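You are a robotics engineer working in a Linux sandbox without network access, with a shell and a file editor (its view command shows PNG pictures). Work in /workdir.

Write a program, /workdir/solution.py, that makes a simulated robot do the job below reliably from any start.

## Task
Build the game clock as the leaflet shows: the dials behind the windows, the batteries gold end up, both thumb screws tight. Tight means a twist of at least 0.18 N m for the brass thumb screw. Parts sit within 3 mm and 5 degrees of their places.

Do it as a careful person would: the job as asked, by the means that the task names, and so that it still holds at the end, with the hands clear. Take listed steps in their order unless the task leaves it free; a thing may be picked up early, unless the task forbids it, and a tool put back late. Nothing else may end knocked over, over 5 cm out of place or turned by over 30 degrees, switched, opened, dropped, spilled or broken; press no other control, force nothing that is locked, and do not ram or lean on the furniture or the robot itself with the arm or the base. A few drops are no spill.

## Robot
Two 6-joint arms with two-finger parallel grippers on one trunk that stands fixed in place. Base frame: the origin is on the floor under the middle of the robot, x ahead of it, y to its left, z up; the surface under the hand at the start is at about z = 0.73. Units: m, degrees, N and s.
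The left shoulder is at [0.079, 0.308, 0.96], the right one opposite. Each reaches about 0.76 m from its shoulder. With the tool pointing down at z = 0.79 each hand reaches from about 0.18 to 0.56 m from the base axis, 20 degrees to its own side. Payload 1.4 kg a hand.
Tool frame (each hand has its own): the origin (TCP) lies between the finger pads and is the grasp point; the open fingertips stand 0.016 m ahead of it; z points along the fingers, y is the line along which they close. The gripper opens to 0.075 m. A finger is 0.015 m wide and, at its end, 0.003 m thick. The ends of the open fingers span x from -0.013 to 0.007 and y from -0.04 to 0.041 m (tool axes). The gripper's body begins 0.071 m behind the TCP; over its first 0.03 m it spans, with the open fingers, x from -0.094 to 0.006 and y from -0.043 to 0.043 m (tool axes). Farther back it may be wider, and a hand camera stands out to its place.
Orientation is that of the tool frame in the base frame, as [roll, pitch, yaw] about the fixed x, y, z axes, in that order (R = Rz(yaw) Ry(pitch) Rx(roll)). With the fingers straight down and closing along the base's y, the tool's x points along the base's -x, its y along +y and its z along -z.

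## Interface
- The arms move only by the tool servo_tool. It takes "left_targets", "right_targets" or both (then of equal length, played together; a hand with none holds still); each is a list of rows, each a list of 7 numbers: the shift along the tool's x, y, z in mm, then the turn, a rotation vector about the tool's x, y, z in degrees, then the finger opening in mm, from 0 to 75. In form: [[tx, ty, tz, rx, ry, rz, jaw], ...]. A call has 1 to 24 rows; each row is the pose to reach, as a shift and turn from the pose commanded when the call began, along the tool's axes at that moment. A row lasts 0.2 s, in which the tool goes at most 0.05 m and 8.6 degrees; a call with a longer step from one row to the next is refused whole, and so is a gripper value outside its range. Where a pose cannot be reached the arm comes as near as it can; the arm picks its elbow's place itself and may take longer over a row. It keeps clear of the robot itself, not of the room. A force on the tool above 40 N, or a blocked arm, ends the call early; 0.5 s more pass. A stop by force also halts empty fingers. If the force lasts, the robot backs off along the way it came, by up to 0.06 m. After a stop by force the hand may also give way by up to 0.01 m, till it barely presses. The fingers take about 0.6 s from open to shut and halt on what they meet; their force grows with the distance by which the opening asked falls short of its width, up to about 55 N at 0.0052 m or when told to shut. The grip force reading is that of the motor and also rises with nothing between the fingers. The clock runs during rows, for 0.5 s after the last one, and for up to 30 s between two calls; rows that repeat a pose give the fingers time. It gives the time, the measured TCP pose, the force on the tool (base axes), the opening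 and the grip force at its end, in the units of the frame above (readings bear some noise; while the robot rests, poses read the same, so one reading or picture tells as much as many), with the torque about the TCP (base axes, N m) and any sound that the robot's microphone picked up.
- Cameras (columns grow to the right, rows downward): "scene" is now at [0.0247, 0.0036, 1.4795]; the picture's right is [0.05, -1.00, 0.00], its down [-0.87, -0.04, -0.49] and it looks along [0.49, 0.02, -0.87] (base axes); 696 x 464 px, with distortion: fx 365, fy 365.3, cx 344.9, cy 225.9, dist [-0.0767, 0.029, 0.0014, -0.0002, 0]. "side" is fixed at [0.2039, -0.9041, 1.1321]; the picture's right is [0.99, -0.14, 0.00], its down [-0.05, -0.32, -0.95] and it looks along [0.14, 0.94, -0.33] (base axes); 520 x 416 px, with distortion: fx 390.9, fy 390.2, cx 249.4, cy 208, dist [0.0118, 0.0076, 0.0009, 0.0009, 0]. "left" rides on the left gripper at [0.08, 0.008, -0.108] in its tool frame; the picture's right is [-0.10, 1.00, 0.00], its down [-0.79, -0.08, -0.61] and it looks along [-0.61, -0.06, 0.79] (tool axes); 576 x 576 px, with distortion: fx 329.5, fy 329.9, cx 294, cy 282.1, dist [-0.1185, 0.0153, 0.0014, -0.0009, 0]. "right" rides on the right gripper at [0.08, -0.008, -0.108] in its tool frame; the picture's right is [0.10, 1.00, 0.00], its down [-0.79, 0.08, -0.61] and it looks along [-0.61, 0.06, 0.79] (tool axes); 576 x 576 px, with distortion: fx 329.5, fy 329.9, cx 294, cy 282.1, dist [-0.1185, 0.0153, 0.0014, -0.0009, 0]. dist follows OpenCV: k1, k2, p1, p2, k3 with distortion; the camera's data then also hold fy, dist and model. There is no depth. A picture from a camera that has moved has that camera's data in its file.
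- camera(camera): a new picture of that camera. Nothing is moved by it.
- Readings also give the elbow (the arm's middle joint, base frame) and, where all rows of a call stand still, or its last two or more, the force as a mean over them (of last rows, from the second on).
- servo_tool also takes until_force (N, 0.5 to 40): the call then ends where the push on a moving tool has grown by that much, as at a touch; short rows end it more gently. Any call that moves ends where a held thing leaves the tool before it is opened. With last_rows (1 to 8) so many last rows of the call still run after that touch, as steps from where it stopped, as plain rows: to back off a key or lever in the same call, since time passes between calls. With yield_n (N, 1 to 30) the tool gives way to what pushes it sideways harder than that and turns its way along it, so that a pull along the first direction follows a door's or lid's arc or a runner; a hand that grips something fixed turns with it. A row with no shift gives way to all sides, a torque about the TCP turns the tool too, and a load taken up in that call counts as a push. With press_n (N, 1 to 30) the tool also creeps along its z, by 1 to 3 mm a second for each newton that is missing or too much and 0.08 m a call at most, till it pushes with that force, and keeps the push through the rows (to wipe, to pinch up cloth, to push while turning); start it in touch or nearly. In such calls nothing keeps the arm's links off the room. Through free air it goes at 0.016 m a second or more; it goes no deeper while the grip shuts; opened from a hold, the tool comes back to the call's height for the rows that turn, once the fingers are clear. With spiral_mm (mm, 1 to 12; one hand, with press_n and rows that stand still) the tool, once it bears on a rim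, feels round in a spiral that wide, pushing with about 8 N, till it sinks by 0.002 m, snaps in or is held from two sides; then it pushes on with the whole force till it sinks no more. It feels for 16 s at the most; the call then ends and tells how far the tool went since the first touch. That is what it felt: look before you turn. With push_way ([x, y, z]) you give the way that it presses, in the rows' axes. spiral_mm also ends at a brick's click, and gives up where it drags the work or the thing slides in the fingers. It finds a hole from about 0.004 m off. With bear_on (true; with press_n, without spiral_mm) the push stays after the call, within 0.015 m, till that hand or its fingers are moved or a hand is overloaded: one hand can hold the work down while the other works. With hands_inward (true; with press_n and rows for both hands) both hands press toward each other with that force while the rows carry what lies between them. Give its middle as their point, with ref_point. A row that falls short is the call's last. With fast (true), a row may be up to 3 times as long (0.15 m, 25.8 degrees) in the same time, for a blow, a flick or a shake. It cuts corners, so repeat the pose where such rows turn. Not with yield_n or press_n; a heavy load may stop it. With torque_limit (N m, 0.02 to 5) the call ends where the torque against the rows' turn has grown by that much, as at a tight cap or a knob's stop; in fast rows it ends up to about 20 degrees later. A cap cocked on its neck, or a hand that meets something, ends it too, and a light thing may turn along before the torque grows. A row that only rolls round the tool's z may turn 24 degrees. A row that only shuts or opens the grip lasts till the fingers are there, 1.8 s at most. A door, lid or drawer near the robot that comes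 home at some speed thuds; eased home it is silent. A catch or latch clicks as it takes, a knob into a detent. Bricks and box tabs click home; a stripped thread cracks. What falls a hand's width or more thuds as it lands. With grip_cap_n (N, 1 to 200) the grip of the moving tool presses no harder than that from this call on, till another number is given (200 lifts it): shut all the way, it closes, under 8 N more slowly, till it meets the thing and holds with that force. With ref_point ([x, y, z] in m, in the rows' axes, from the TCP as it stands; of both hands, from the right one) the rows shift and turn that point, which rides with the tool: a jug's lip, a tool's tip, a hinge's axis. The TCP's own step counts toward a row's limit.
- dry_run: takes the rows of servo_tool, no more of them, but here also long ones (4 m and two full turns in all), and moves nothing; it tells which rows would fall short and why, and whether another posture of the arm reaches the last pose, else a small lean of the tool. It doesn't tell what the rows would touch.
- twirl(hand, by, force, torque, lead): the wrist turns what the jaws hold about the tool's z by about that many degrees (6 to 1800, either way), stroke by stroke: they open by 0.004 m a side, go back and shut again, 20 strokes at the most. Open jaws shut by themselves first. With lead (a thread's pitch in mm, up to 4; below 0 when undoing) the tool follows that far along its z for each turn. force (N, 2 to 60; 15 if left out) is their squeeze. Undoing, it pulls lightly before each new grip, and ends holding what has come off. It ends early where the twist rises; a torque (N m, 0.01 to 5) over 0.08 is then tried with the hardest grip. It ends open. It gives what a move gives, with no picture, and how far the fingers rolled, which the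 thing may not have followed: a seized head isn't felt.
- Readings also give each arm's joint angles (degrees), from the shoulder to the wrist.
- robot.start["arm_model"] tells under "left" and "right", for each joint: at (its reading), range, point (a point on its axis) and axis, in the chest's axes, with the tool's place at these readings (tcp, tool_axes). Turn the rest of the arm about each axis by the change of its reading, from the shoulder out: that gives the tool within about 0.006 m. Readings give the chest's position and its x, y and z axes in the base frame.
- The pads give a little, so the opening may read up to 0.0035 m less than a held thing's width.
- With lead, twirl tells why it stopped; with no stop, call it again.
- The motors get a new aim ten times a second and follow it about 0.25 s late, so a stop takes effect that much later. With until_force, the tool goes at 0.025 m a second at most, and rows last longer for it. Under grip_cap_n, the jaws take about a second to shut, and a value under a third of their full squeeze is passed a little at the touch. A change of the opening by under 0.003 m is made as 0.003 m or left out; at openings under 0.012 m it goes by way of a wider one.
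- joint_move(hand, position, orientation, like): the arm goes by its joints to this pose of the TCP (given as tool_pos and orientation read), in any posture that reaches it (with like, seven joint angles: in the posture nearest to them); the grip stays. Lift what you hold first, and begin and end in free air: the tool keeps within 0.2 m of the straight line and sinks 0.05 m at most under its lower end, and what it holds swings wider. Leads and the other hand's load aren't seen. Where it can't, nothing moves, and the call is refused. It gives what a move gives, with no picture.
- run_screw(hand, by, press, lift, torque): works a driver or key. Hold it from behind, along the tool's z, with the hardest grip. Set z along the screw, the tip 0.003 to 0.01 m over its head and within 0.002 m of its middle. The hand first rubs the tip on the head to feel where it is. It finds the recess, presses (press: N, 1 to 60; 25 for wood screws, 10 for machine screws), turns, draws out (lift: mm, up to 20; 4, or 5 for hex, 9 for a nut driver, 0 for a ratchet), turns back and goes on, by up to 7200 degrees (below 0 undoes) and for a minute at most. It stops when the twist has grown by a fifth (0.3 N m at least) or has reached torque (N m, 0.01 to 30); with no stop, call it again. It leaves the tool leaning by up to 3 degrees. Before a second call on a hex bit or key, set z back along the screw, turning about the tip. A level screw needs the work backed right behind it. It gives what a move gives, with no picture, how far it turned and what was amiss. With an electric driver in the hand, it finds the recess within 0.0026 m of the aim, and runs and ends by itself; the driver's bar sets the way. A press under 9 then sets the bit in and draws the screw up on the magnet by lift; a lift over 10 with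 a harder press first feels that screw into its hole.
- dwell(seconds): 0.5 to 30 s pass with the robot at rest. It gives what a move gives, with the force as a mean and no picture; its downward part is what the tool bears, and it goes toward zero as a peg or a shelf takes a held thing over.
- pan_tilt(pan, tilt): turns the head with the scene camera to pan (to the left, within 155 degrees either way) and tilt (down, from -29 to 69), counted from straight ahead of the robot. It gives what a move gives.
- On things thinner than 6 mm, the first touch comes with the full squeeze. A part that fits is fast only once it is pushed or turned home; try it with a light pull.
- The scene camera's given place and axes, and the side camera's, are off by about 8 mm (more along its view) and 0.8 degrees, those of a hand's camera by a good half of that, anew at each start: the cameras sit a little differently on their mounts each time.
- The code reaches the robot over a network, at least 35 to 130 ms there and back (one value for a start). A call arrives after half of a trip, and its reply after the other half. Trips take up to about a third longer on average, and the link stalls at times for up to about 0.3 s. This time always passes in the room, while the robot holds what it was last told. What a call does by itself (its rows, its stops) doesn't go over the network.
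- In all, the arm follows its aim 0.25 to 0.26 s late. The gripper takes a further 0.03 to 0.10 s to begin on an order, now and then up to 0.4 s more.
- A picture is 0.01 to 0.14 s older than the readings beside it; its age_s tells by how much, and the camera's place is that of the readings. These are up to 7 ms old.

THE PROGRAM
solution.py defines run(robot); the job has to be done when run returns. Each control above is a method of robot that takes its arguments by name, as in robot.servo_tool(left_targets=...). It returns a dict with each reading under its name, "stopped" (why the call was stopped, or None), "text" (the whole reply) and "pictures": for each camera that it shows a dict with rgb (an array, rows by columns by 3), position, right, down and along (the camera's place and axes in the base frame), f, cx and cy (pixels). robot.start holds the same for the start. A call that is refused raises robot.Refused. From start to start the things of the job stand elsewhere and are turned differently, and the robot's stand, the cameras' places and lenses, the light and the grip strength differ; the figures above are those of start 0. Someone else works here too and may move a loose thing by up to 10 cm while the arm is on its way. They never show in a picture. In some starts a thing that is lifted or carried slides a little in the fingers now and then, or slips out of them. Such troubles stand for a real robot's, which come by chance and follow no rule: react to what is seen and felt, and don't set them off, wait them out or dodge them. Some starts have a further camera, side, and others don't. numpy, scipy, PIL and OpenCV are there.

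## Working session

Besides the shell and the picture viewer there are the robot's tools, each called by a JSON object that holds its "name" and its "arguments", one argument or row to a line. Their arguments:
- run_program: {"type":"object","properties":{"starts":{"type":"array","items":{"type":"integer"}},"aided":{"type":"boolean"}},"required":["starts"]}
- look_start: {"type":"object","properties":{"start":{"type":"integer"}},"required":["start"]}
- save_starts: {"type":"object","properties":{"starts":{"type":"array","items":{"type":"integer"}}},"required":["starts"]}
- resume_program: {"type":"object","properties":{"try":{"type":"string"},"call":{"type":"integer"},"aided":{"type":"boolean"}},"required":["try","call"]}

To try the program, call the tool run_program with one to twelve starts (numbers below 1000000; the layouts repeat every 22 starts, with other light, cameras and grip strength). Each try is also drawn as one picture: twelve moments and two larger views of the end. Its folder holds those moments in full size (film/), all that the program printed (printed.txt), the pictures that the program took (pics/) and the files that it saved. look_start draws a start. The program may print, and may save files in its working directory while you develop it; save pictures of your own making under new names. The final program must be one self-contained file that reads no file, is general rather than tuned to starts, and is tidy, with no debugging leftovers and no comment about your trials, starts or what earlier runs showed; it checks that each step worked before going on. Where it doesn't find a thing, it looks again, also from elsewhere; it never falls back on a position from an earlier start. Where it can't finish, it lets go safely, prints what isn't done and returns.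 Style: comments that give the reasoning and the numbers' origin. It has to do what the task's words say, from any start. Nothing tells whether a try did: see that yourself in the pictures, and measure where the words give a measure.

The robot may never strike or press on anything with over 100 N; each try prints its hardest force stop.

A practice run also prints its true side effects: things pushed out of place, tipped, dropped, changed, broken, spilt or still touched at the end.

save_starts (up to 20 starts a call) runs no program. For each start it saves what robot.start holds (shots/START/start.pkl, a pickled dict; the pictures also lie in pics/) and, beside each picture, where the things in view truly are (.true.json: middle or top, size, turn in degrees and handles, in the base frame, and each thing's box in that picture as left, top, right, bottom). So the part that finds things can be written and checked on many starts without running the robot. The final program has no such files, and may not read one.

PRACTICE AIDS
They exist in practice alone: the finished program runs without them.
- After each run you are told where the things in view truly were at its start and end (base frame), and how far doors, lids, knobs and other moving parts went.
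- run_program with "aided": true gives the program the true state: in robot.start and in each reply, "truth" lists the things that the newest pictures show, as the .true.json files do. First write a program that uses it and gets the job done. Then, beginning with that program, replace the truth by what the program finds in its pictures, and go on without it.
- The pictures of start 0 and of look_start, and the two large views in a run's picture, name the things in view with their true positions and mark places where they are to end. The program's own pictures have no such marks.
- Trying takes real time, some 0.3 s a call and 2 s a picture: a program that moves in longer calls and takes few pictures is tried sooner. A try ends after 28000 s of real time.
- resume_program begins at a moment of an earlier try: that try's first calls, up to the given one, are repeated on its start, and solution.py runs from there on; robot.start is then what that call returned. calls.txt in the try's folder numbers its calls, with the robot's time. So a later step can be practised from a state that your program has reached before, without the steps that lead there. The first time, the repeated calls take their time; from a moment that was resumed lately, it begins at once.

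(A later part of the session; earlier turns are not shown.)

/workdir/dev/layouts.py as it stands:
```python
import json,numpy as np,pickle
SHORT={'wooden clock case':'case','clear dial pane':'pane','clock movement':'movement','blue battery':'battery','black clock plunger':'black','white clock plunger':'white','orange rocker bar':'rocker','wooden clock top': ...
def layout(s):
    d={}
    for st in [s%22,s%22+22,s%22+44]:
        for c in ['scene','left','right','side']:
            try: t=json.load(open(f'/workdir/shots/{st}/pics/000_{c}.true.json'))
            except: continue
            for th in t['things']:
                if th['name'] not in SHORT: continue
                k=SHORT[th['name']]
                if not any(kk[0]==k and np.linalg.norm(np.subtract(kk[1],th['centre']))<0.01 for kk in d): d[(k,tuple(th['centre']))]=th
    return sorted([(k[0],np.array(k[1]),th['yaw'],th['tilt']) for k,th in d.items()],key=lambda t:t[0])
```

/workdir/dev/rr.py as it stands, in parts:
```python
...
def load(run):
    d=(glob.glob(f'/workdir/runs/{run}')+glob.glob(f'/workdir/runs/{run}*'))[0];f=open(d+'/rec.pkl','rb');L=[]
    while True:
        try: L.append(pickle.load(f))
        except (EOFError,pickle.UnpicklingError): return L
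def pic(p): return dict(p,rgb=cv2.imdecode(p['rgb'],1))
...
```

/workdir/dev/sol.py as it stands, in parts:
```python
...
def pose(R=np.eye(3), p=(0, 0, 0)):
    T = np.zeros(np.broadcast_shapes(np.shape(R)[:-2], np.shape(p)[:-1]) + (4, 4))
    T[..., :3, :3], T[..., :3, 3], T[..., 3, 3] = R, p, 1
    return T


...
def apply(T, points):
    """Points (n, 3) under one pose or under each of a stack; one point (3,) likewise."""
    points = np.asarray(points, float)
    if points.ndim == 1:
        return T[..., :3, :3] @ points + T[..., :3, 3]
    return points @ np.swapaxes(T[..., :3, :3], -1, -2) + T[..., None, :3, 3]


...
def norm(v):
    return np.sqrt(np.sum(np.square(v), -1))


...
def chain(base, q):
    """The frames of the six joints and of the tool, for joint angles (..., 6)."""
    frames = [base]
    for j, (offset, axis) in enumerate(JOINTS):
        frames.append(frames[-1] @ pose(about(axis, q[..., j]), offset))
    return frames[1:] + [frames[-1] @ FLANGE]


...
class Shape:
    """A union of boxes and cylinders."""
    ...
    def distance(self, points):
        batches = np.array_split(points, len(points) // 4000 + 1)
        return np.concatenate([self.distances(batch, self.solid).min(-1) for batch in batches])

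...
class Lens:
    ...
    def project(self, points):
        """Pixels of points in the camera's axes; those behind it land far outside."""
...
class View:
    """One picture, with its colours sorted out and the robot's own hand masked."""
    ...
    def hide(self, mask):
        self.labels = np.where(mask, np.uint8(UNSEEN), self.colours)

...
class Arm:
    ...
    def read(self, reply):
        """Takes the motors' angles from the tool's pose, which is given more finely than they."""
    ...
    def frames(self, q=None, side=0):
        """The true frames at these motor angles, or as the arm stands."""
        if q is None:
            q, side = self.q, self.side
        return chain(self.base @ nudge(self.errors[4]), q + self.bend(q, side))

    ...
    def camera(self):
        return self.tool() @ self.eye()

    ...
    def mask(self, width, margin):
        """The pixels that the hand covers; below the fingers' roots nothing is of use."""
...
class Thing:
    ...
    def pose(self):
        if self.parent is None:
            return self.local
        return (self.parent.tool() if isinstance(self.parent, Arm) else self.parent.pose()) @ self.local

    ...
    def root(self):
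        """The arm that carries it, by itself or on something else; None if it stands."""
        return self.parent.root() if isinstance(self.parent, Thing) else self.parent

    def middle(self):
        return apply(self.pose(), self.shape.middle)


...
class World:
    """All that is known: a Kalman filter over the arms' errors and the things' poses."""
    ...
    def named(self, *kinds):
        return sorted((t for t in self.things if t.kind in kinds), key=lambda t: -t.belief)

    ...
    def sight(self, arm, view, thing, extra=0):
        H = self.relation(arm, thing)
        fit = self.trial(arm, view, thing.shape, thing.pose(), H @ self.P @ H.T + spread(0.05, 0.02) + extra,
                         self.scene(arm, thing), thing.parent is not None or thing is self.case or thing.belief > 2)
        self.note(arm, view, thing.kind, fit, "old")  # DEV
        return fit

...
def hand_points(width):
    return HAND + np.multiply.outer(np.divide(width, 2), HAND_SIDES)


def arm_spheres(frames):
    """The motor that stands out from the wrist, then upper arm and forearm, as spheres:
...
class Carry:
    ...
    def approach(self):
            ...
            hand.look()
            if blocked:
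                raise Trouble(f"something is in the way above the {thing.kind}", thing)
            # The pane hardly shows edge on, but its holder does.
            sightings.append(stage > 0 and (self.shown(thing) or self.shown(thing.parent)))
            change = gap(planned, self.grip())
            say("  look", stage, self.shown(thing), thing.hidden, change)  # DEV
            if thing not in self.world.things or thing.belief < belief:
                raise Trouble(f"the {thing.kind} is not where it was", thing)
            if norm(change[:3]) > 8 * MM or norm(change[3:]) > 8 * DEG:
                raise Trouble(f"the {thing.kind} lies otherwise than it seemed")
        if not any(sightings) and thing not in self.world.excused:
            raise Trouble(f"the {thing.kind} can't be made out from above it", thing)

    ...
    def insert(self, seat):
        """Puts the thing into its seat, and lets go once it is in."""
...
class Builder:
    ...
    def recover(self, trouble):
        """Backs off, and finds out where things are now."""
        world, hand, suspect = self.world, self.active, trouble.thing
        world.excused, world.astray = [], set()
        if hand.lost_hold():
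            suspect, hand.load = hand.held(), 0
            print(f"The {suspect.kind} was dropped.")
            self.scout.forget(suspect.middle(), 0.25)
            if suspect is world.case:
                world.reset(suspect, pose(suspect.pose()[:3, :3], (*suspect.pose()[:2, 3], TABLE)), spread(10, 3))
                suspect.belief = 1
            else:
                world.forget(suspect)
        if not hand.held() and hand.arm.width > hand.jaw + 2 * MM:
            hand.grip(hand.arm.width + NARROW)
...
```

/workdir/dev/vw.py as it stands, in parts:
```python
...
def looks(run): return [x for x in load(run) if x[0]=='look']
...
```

```bash
cd /workdir/dev; cat > t1.py <<'E'
from rr import *
import glob,os
base={'left':pose(p=(.06,.3,.96)),'right':pose(p=(.06,-.3,.96))}
for run in sorted(os.listdir('../runs')):
    if run<'028' or not os.path.exists('../runs/%s/rec.pkl'%run): continue
    if b'meet the robot' not in open('../runs/%s/rec.pkl'%run,'rb').read(): continue
    R=load(run);n=0;arms=None
    for x in R:
        if x[0]=='look': arms=pickle.loads(x[4])[0]
        if x[0]=='read' and 'meet the robot' in x[1]['text']:
            r=x[1];nm='left' if 'left hand out of' in r['text'] else 'right';a=arms[nm=='right'];a.read(r)
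            out=[]
            for F in (chain(a.base,a.q),a.frames()):
                P=apply(F[-1],hand_points(a.width));d=STAND.distance(P)-HAND_RADII;i=d.argmin()
                c,rr=arm_spheres(F);e=STAND.distance(c[:1])-rr[:1]
                out+=[round(d[i]*1000,1),np.round(HAND[i]*1000),round(e[0]*1000,1)]
            print(run,nm,np.round(r[nm+'_tool_pos'],3),r['text'].split('body;')[1][:22],out);n+=1
            if n>2: break
E
python t1.py; python - <<'E'
import sys; sys.path.insert(0,'/workdir/dev')
from layouts import *
for t in layout(14): print(t)
E
```

```text
032_start11 left [0.16 0.05 0.97]  short by 0.009 m and  [np.float64(47.0), array([-6.,  2., 16.]), np.float64(114.4), np.float64(41.9), array([-6.,  2., 16.]), np.float64(111.1)]
035_start14 left [ 0.21 -0.2   0.8 ]  short by 0.004 m and  [np.float64(-4.0), array([-94., -22., -52.]), np.float64(106.0), np.float64(-6.9), array([-94., -22., -52.]), np.float64(98.6)]
035_start14 left [ 0.21 -0.2   0.8 ]  short by 0.005 m and  [np.float64(-5.9), array([-94., -22., -52.]), np.float64(104.7), np.float64(-8.5), array([-94., -22., -52.]), np.float64(97.6)]
035_start14 left [ 0.21 -0.2   0.79]  short by 0.007 m and  [np.float64(-3.3), array([-94., -22., -52.]), np.float64(106.4), np.float64(-6.3), array([-94., -22., -52.]), np.float64(99.4)]
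035_start3 left [0.21 0.02 0.78]  short by 0.005 m and  [np.float64(-5.3), array([-94., -22., -52.]), np.float64(117.9), np.float64(-4.7), array([-94., -22., -52.]), np.float64(120.1)]
('battery', array([0.355, 0.513, 0.755]), 120.0, 0)
('battery', array([ 0.201, -0.263,  0.755]), 161.0, 0)
('black', array([0.374, 0.283, 0.75 ]), -167.0, 0)
('case', array([0.546, 0.032, 0.782]), -79.0, 0)
('holder', array([0.26 , 0.32 , 0.741]), -90.0, 0)
('holder', array([ 0.26 , -0.28 ,  0.741]), -90.0, 0)
('movement', array([0.455, 0.487, 0.768]), -63.0, 0)
('movement', array([ 0.484, -0.26 ,  0.768]), 33.0, 0)
('pane', array([0.496, 0.299, 0.778]), -115.0, 1)
('rest', array([0.295, 0.02 , 0.736]), -90.0, 0)
('rocker', array([0.369, 0.159, 0.734]), 22.0, 0)
('screw', array([0.461, 0.038, 0.739]), -47.0, 66)
('screw', array([ 0.199, -0.2  ,  0.739]), 139.0, 66)
('stand', array([0.496, 0.298, 0.74 ]), -115.0, 0)
('top', array([ 0.327, -0.098,  0.745]), 175.0, 0)
('white', array([0.399, 0.07 , 0.75 ]), 77.0, 0)
```

```bash
cd /workdir/dev; cat rr.py | head -50; grep -n "PAINT\b" -A8 ../src/30_shapes.py | head -30; grep -v "^  " ../runs/034_start10/log.txt | cut -c1-150 | sed -n '/black plunger/,$p' | head -14; for r in ../runs/03[2345]*; do echo $(basename $r) $(grep -h -E "dropped|not where it was|lies otherwise|has moved" $r/log.txt | sed 's/Trouble: the //; s/is not where it was/NW/; s/lies otherwise than it seemed/LO/; s/was dropped/DROP/' | sort | uniq -c | tr -s ' \n' ' '); done
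```

```text
"""reading and replaying rec.pkl"""
import os; os.environ['OMP_NUM_THREADS']='1'; os.environ['OPENBLAS_NUM_THREADS']='1'
import pickle,glob
from rp import *
def load(run):
    d=(glob.glob(f'/workdir/runs/{run}')+glob.glob(f'/workdir/runs/{run}*'))[0];f=open(d+'/rec.pkl','rb');L=[]
    while True:
        try: L.append(pickle.load(f))
        except (EOFError,pickle.UnpicklingError): return L
def pic(p): return dict(p,rgb=cv2.imdecode(p['rgb'],1))
def play(run,each=None,log=False,limit=999,L=None):
    L=L or load(run);w=World(L[0][1]);n=0
    if log: w.note=lambda arm,view,k,f,tag:f and print('     %s %s sc %.2f sup %.2f ag %.2f sp %.2f sh %.2f'%(k,tag,f.score,f.support,f.agree,f.spill,f.share))
    for x in L:
        if x[0]=='read':
            for a in w.arms: q=a.q;a.read(x[1]);w.moved(a,norm(a.q-q))
        if x[0]=='look':
            a=w.arms[x[1]=='right'];p=pic(x[2])
            for b,s in zip(w.arms,x[3]): b.side=s
            if log: print('view',n)
            v=w.digest(a,p);n+=1
            if each: each(w,a,v,p)
            if n>=limit: break
    return w
def gmap(w):
    g=w.ground;im=np.zeros(g.SIZE+(3,),np.uint8);im[g.room>0]=(60,60,60);im[g.inside>0]=(0,90,90);im[g.bare>0]=(0,160,160);im[(g.strange>0)&(g.bare==0)]+=np.uint8((90,0,0));im[g.free<0,2]=220
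    im=cv2.resize(im,None,fx=3,fy=3,interpolation=0)
    for t in w.things:
        p=(apply(t.pose(),t.shape.body)[:,1::-1]-g.CORNER[::-1])/g.CELL*3+1
        cv2.polylines(im,[cv2.convexHull(p.astype(np.int32))],True,(255,255,0))
    return np.ascontiguousarray(im[::-1,::-1])
4:PAINT = {"table": (37, 85, 85), "wood": (72, 40, 23), "pine": (170, 155, 120),
5-         "brass": (125, 98, 18), "orange": (145, 58, 17), "red": (135, 30, 30),
6-         "blue": (9, 29, 80), "dark": (24, 25, 28), "white": (178, 180, 180),
7-         "hole": (5, 5, 5), "steel": (45, 62, 62), "thread": (120, 120, 115), "slot": (95, 80, 60),
8-         "glass": (120, 135, 140), "bezel": (70, 80, 15)}
9:COLOURS = list(PAINT)
10-UNSEEN = len(COLOURS)  # the label of pixels that tell nothing
11-# Seen this nearly end on, a round part's side mirrors the table and its head hides its shank.
12-END_ON = 25 * DEG
13-
14-
15-def box(colour, x, y, z, solid=True):
16-    span = np.sort([x, y, z], 1) * MM
17-    return span.mean(1), np.diff(span)[:, 0] / 2, (0, 1, 2), False, COLOURS.index(colour), solid
032_start11 1 The top DROP. 4 case NW.
032_start12 12 case NW.
032_start13 1 case NW.
032_start14
032_start15 1 The screw DROP. 1 battery LO. 2 screw LO.
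032_start2
032_start3 12 case NW. 1 screw LO.
032_start5 1 pane LO.
032_start6 12 case NW.
032_start7 1 white plunger NW.
032_start8 2 case NW. 1 screw LO.
032_start9 2 The case DROP.
033_start11 1 The movement DROP. 1 The screw DROP. 1 screw LO.
033_start12
033_start14 1 case NW. 1 white plunger NW.
033_start16
033_start17 1 The case DROP. 1 The movement DROP. 2 case NW.
033_start18
033_start19
033_start20 10 case NW.
033_start21 2 screw LO.
033_start3
033_start6 1 case has moved, or the screw in the fingers.
033_start9 1 The screw DROP. 1 screw LO.
034_start10
034_start4
035_start1 1 case NW.
035_start10 1 screw LO.
035_start12 1 white plunger NW.
035_start14 2 case NW.
035_start16 1 case NW.
035_start17
035_start18 1 screw LO.
035_start20 1 case NW. 1 screw LO.
035_start21
035_start3 1 screw LO.
035_start5 1 pane LO. 1 rocker LO.
035_start8 1 case NW.grep: ../runs/034_start10/log.txt: No such file or directory
grep: ../runs/034_start10/log.txt: No such file or directory
grep: ../runs/034_start4/log.txt: No such file or directory
```

```bash
cd /workdir/dev; for r in 032_start7 033_start14; do grep -B4 -A7 "white plunger is not where" ../runs/$r/log.txt | cut -c1-140; tail -2 ../runs/$r/log.txt | cut -c1-140; done; ls ../runs/034_start10 ../runs/034_start10/pics | head -20; cat ps.py; cat ../runs/034_start10/printed.txt | head
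```

```text
white plunger right cost 0.0 17 tilt 0/0 skew 0 t 734.6
  look 0 True False [-0.0, -0.0, -0.0, 0.0, 0.0, 0.0]
  look 1 True False [0.0, 0.0, -0.0, 0.0, 0.0, -0.0]
  look 2 False False [0.0, 0.0, -0.0, 0.0, 0.0, -0.0]
Trouble: the white plunger is not where it was.
== the white plunger (part 9) | call 420 look 112 t 757 cpu 97
white plunger right cost 0.0 17 tilt 0/0 skew 0 t 756.6
  look 0 True False [0.1, 0.1, 0.0, 0.0, 0.0, -0.0]
  look 1 True False [0.2, 0.1, 0.0, -0.0, -0.0, 0.0]
  look 2 True False [0.2, 0.1, 0.0, -0.0, -0.0, -0.0]
  miss [-0.1, -0.2, -0.7, 0.0, -0.0, 0.1]
  width 21.7 of 23.8, 55 N
The clock is built; its screws took 0.33 and 0.31 N m.
== end | call 714 look 176 t 834 cpu 118
== the white plunger (part 9) | call 358 look 98 t 629 cpu 93
white plunger right cost 0.0 16 tilt 1/0 skew 0 t 591.2
  look 0 True False [-0.1, 0.1, 0.0, 0.0, 0.0, 0.0]
  look 1 False False [-0.1, 0.1, 0.0, 0.0, 0.0, 0.0]
Trouble: the white plunger is not where it was.
== the white plunger (part 9) | call 373 look 101 t 655 cpu 95
white plunger left cost 2.6 8 tilt 4/70 skew 0 t 637.4
  anchor [-2.1, -0.8, 1.0, 0.2, -0.2, -0.0]
  look 0 False False [-0.1, -0.1, -0.0, -0.0, -0.0, 0.0]
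  anchor [-1.5, -1.5, 0.6, 0.1, -0.1, -0.0]
  look 1 True False [-1.4, -0.2, -0.0, 0.1, 0.0, -0.3]
  look 2 True False [-1.3, -0.2, -0.0, 0.1, 0.1, -0.2]
Not done: the screw is not in; a screw is not tight
== end | call 525 look 137 t 798 cpu 120
../runs/034_start10:
calls.txt
film
film.png
pics
printed.txt
solution.py

../runs/034_start10/pics:
000_left.json
000_left.png
000_right.json
000_right.png
000_scene.json
000_scene.png
000_side.json
000_side.png
005_left.json
005_left.png
007_right.json
"""ps.py run lo hi [step] : contact sheet of the pics of a run between two calls"""
import sys,glob,re,cv2,numpy as np
d=glob.glob(f'/workdir/runs/{sys.argv[1]}')[0];F=sorted((int(re.findall(r'/(\d+)_',f)[-1]),f) for f in glob.glob(d+'/pics/*.png'))
F=[x for x in F if int(sys.argv[2])<=x[0]<=int(sys.argv[3]) and ('left' in x[1] or 'right' in x[1])][::int(sys.argv[4]) if len(sys.argv)>4 else 1]
ims=[]
for n,f in F[:20]:
    im=cv2.imread(f)[:430];im=np.clip(im*(110/np.percentile(im,60)),0,255).astype(np.uint8);im=cv2.resize(im,(384,287),interpolation=cv2.INTER_AREA);cv2.putText(im,f.split('/')[-1][:-4],(3,14),0,.5,(0,255,255));ims.append(im)
ims+=[0*ims[0]]*(-len(ims)%4);cv2.imwrite('/workdir/v/a.png',np.vstack([np.hstack(ims[i:i+4]) for i in range(0,len(ims),4)]));print(len(F))
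Trouble: the hand does not get down to the rocker.
Trouble: the black plunger is not where it was.
Trouble: not found: black plunger.
Trouble: not found: black plunger.
Trouble: not found: black plunger.
Trouble: not found: black plunger.
Trouble: not found: black plunger.
Trouble: not found: black plunger.
Trouble: not found: black plunger.
Trouble: not found: black plunger.
```

```bash
cd /workdir/dev; python vw.py 033_start14 99 100 101 102 103 104 | cut -c1-150 | grep -E "look|white" | head -50; grep -A22 "white plunger left cost 2.6" ../runs/033_start14/log.txt | cut -c1-120 | tail -16
```

```text
137 looks
look 99
     white plunger old sc -2.01 sup 0.04 ag -1.50 sp 0.00 sh 1.00 [0. 0. 0. 0. 0. 0.]
     white plunger old sc -2.01 sup 0.04 ag -1.50 sp 0.00 sh 1.00 [0. 0. 0. 0. 0. 0.]
look 100
     white plunger old sc -2.03 sup 0.02 ag -1.50 sp 0.01 sh 1.00 [0. 0. 0. 0. 0. 0.]
     white plunger old sc -2.03 sup 0.02 ag -1.50 sp 0.01 sh 1.00 [ 0.  0. -0.  0.  0. -0.]
     white plunger new0 0 sc -0.03 sup 0.81 ag 0.99 sp 0.44 sh 0.95 [-0.86  0.45 -0.   -0.01  0.    0.01]
     white plunger new2 0 sc -0.45 sup 0.39 ag 0.97 sp 0.44 sh 0.98 [ 0.98 -0.15  0.56  0.01 -1.5  -0.43]
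     white plunger new1 0 sc 0.52 sup 0.61 ag 0.69 sp 0.07 sh 1.00 [-4.23  0.    0.67  0.01  6.08 -0.  ]
     white plunger new1 0 sc 0.52 sup 0.58 ag 0.63 sp 0.05 sh 1.00 [ 0.82  0.02 -0.25 -0.03 -2.08  0.  ]
     white plunger new2 0 sc 0.46 sup 0.54 ag 0.52 sp 0.05 sh 1.00 [-1.05  0.44 -0.8  -0.03  1.14  0.32]
     white plunger new2 0 sc 0.38 sup 0.52 ag 0.74 sp 0.09 sh 1.00 [-4.3  -0.04  0.4   0.03  7.26  2.08]
look 101
     white plunger old sc 0.66 sup 0.66 ag 1.00 sp 0.06 sh 1.00 [ 0.6   0.11  0.34 -0.03 -0.37 -0.13]
     white plunger old sc 0.66 sup 0.66 ag 1.00 sp 0.06 sh 1.00 [ 0.43  0.28  0.25 -0.01 -0.33 -0.13]
     white plunger new0 0 sc -0.10 sup 0.66 ag 0.99 sp 0.40 sh 1.00 [ 0.64 -0.16  0.    0.01 -0.    0.01]
     white plunger new1 0 sc 0.57 sup 0.64 ag 0.83 sp 0.05 sh 1.00 [-1.75  0.01  0.4   0.05  2.29 -0.  ]
     white plunger new1 0 sc 0.66 sup 0.66 ag 0.82 sp 0.00 sh 1.00 [ 2.11  0.02 -0.33 -0.03 -4.1  -0.  ]
     white plunger new2 0 sc 0.32 sup 0.41 ag 0.58 sp 0.07 sh 1.00 [-3.05 -0.05 -0.01 -0.01  5.07  1.45]
     white plunger new2 0 sc 0.58 sup 0.66 ag 0.99 sp 0.06 sh 1.00 [ 2.23  0.08  0.64 -0.03 -3.66 -1.07]
look 102
     white plunger old sc 0.91 sup 0.91 ag 0.98 sp 0.00 sh 1.00 [-0.27  0.59 -0.06 -0.02  0.29  0.04]
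look 103
     white plunger old sc 0.86 sup 0.86 ag 0.83 sp 0.00 sh 1.00 [-0.13  0.32  0.16 -0.08 -0.15 -0.09]
look 104
     white plunger old sc 0.90 sup 0.90 ag 0.87 sp 0.00 sh 0.86 [ 1.43  0.11 -0.28 -0.2  -0.75 -0.  ]
  width 22.1 of 23.8, 56 N
  hold True False case False [1.4, 0.1, -0.3, -0.2, -0.7, -0.0]
  hold False True case False [-0.0, -0.0, -0.0, -0.0, 0.0, -0.0]
  hold False True case False [0.0, 0.0, 0.0, 0.0, 0.0, 0.0]
  hold False True case False [-0.0, 0.0, -0.0, 0.0, 0.0, -0.0]
  hold False True case False [0.0, 0.0, 0.0, 0.0, 0.0, 0.0]
  hold False True case False [0.0, 0.0, 0.0, 0.0, -0.0, 0.0]
Trouble: the case is not where it was.
== the white plunger (part 9) | call 414 look 111 t 720 cpu 98
white plunger left cost 3.1 9 tilt 14/70 skew 0 t 715.1
  anchor [1.3, -1.5, 0.8, 0.2, 0.2, -0.0]
  hold False True case False [-0.0, -0.0, 0.0, -0.0, 0.0, -0.0]
  hold False True case False [0.0, 0.0, 0.0, 0.0, 0.0, 0.0]
  hold False True case True [-0.0, 0.0, 0.0, 0.0, 0.0, -0.0]
  hold False True case True [-0.0, 0.0, 0.0, 0.0, 0.0, -0.0]
  peck 0 mouth 18.7 drop 0.0 [-0.5, 0.5, 12.2, 0.0, 0.6, 0.0]
```

View /workdir/v/a.png

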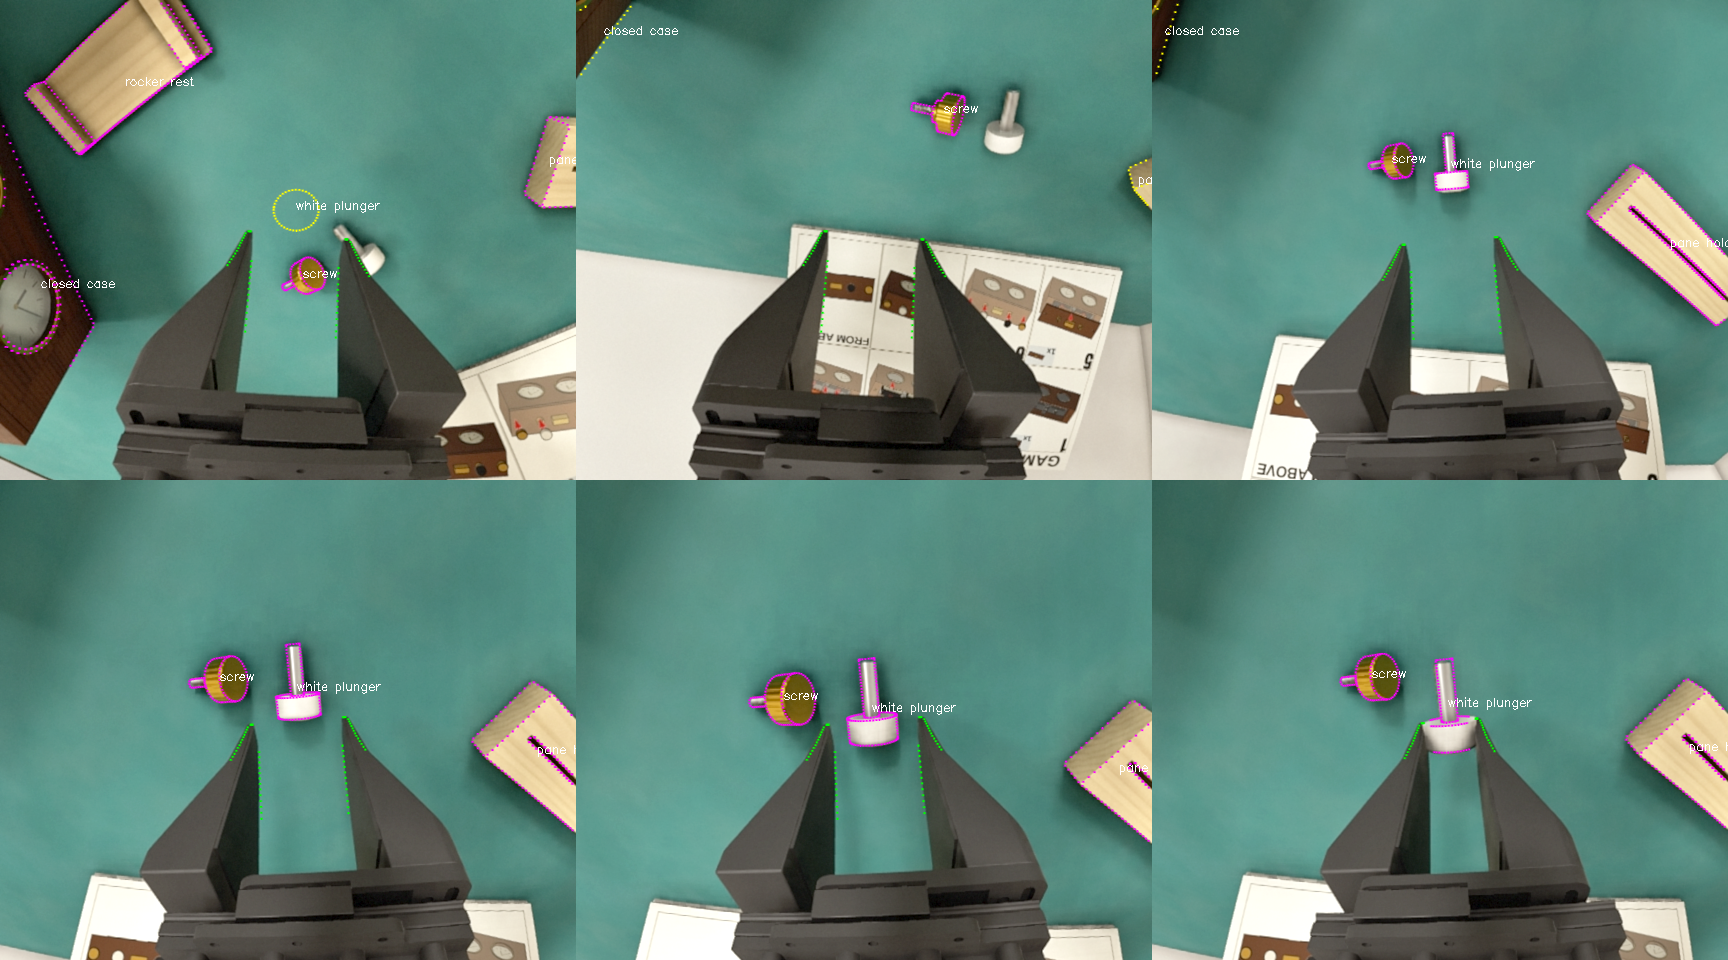

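```bash
cd /workdir/dev; cat > t1.py <<'E'
from vw import *
import os,sys
from multiprocessing import Pool
def mk(c,stem): return Shape([rod(c, 11.8, (27, 38.5)), rod(stem, 3.6, (0, 27))])
V={k:[mk(c,s) for s in('steel','thread')] for k,c in(('black plunger','dark'),('white plunger','white'))}
def world(x):
    w=World.__new__(World);w.arms,w.things,P,w.pictures,w.case,w.sought=pickle.loads(x[4])
    for t in w.things: t.shape=SHAPES[t.kind]
    w.P=np.zeros((72+240,)*2);w.P[:len(P),:len(P)]=P;w.rng=np.random.default_rng(0);w.excused=[];w.astray=set();return w
def one(run):
    out=[]
    for i,x in enumerate(looks(run)):
        w=world(x);a=w.arms[x[1]=='right'];v=None
        for t in w.named('black plunger','white plunger'):
            s=apply(inv(a.camera()),t.middle());u=a.lens.project(s)
            if t.belief<2 or norm(s)>.4 or (u<30).any() or u[0]>546 or u[1]>380 or (i%3 and not t.root() and t.pose()[2,2]>.9): continue
            if v is None: v=View(pic(x[2]),a.lens);v.hide(a.mask(a.width,3))
            sit='hand' if t.root() else 'seat' if t.parent else 'stand' if t.pose()[2,2]>.9 else 'lying'
            r=[]
            for sh in V[t.kind]:
                t.shape=sh;f=w.sight(a,v,t);r+=[f.score,f.agree,f.share,f.end_on] if f else [np.nan]*4
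            out.append((t.kind,sit,run,i,r))
    return out
if __name__=='__main__':
    runs=[r for r in sorted(os.listdir('../runs')) if r[:3] in('035',)]+['033_start14']
    R=sum(Pool(2).map(one,runs),[]);pickle.dump(R,open('/tmp/pl.pkl','wb'))
    for k in V:
        for sit in('stand','lying','hand','seat'):
            A=np.array([r[4] for r in R if r[0]==k and r[1]==sit],float)
            if not len(A): continue
            A=A[(A[:,2]>.4)&(A[:,3]==0)]
            print(k,sit,len(A),'GOOD %.2f -> %.2f  SURE %.2f -> %.2f  agree %.2f -> %.2f'%(np.mean(A[:,0]>GOOD),np.mean(A[:,4]>GOOD),np.mean(A[:,0]>SURE),np.mean(A[:,4]>SURE),np.nanmedian(A[:,1]),np.nanmedian(A[:,5])))
E
time python t1.py 2>&1 | grep -v Warn
```

```text
black plunger stand 56 GOOD 0.96 -> 0.52  SURE 0.95 -> 0.16  agree 0.84 -> 0.56
black plunger hand 54 GOOD 0.98 -> 0.57  SURE 0.96 -> 0.35  agree 0.92 -> 0.80
black plunger seat 84 GOOD 0.95 -> 0.92  SURE 0.67 -> 0.57  agree 0.89 -> 0.85
white plunger stand 66 GOOD 1.00 -> 0.74  SURE 0.98 -> 0.12  agree 0.95 -> 0.65
white plunger lying 5 GOOD 0.60 -> 0.60  SURE 0.40 -> 0.20  agree 0.98 -> 1.10
white plunger hand 42 GOOD 0.81 -> 0.52  SURE 0.67 -> 0.26  agree 0.53 -> 0.50
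white plunger seat 72 GOOD 0.90 -> 0.89  SURE 0.79 -> 0.78  agree 0.96 -> 0.91
real	0m20.050s
user	0m31.645s
sys	0m3.126s
```

```bash
cd /workdir/dev; cat > t1.py <<'E'
from vw import *
import os,sys,collections
def one(run):
    out=[];last=None;seq=[]
    for i,x in enumerate(looks(run)):
        arms,things,P,n,case,_=pickle.loads(x[4])
        held=[t for t in things if isinstance(t.parent,Arm)]
        key=held[0].kind if held else None
        if key!=last:
            if last: out.append((run,i,last,seq))
            seq=[];last=key
        if held: seq.append(held[0].belief)
    return out
R=sum([one(r) for r in sorted(os.listdir('../runs')) if r[:3] in('035','033')],[])
print(collections.Counter(r[2] for r in R))
for r in R:
    if any(b<a for a,b in zip(r[3],r[3][1:])): print(r)
E
python t1.py; sed -n 28,75p ../src/30_shapes.py
```

```text
Counter({'movement': 47, 'battery': 38, 'screw': 35, 'rocker': 30, 'case': 24, 'pane': 22, 'top': 21, 'black plunger': 18, 'white plunger': 18})
('035_start17', 102, 'white plunger', [4, 2, 3, 4])
('035_start18', 132, 'screw', [4, 2, 2, 2])
    return rod(colour, radius, (level - 0.1, level + 0.1), at, axis, solid=False)


class Shape:
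    """A union of boxes and cylinders."""

    def __init__(self, pieces):
        self.centre, self.half, self.order, self.round, self.colour, self.solid = map(
            np.array, zip(*pieces))
        self.back = np.argsort(self.order, 1)
        every = np.arange(len(pieces))
        self.corners = np.stack([self.place(every, c) for c in grid(*[(-1, 1)] * 3)], 1)
        self.low, self.high = self.corners.min((0, 1)), self.corners.max((0, 1))
        self.middle, self.radius = (self.low + self.high) / 2, norm(self.high - self.low) / 2
        self.skin, self.normal, self.tint, self.area = self.surface(self.radius / 9)
        self.body = self.surface(max(self.radius / 7, 3 * MM), rims=True)[0]

    def place(self, piece, u):
        """Points of pieces, from coordinates that run from -1 to 1 across each."""
        return np.take_along_axis(self.centre[piece] + self.half[piece] * u, self.back[piece], -1)

    def surface(self, step, rims=False):
        """Points on the outside, with their normals, colours and the area each stands for."""
        piece, spots, normals, areas = [], [], [], []
        for i, half in enumerate(self.half):
            counts = np.maximum(np.round(2 * half / step), 1).astype(int)
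            ticks = [np.linspace(-1, 1, n + 1) if rims else (np.arange(n) + 0.5) * 2 / n - 1
                     for n in counts]
            cell = 2 * half / counts
            faces = []
            for k in (2,) if self.round[i] else range(3):
                for side in (-1, 1):
                    u = grid(*ticks[:k], [side], *ticks[k + 1:])
                    u = u[norm(u[:, :2]) <= 1] if self.round[i] else u
                    faces.append((u, np.eye(3)[k] * side + 0 * u, cell.prod() / cell[k]))
            if self.round[i]:
                n = max(8, 3 * counts[0])
                a, z = grid(np.arange(n) * 2 * np.pi / n, ticks[2]).T
                u = np.c_[np.cos(a), np.sin(a), z]
                faces.append((u, u * (1, 1, 0), 2 * np.pi * half[0] / n * cell[2]))
            for u, normal, area in faces:
                piece += [i] * len(u)
                areas += [area] * len(u)
                spots.append(u)
                normals.append(normal[:, self.back[i]])
        piece, normals = np.array(piece), np.vstack(normals)
        points = self.place(piece, np.vstack(spots))
        outside = self.distances(points + normals * 0.02 * MM).min(-1) > 0
```

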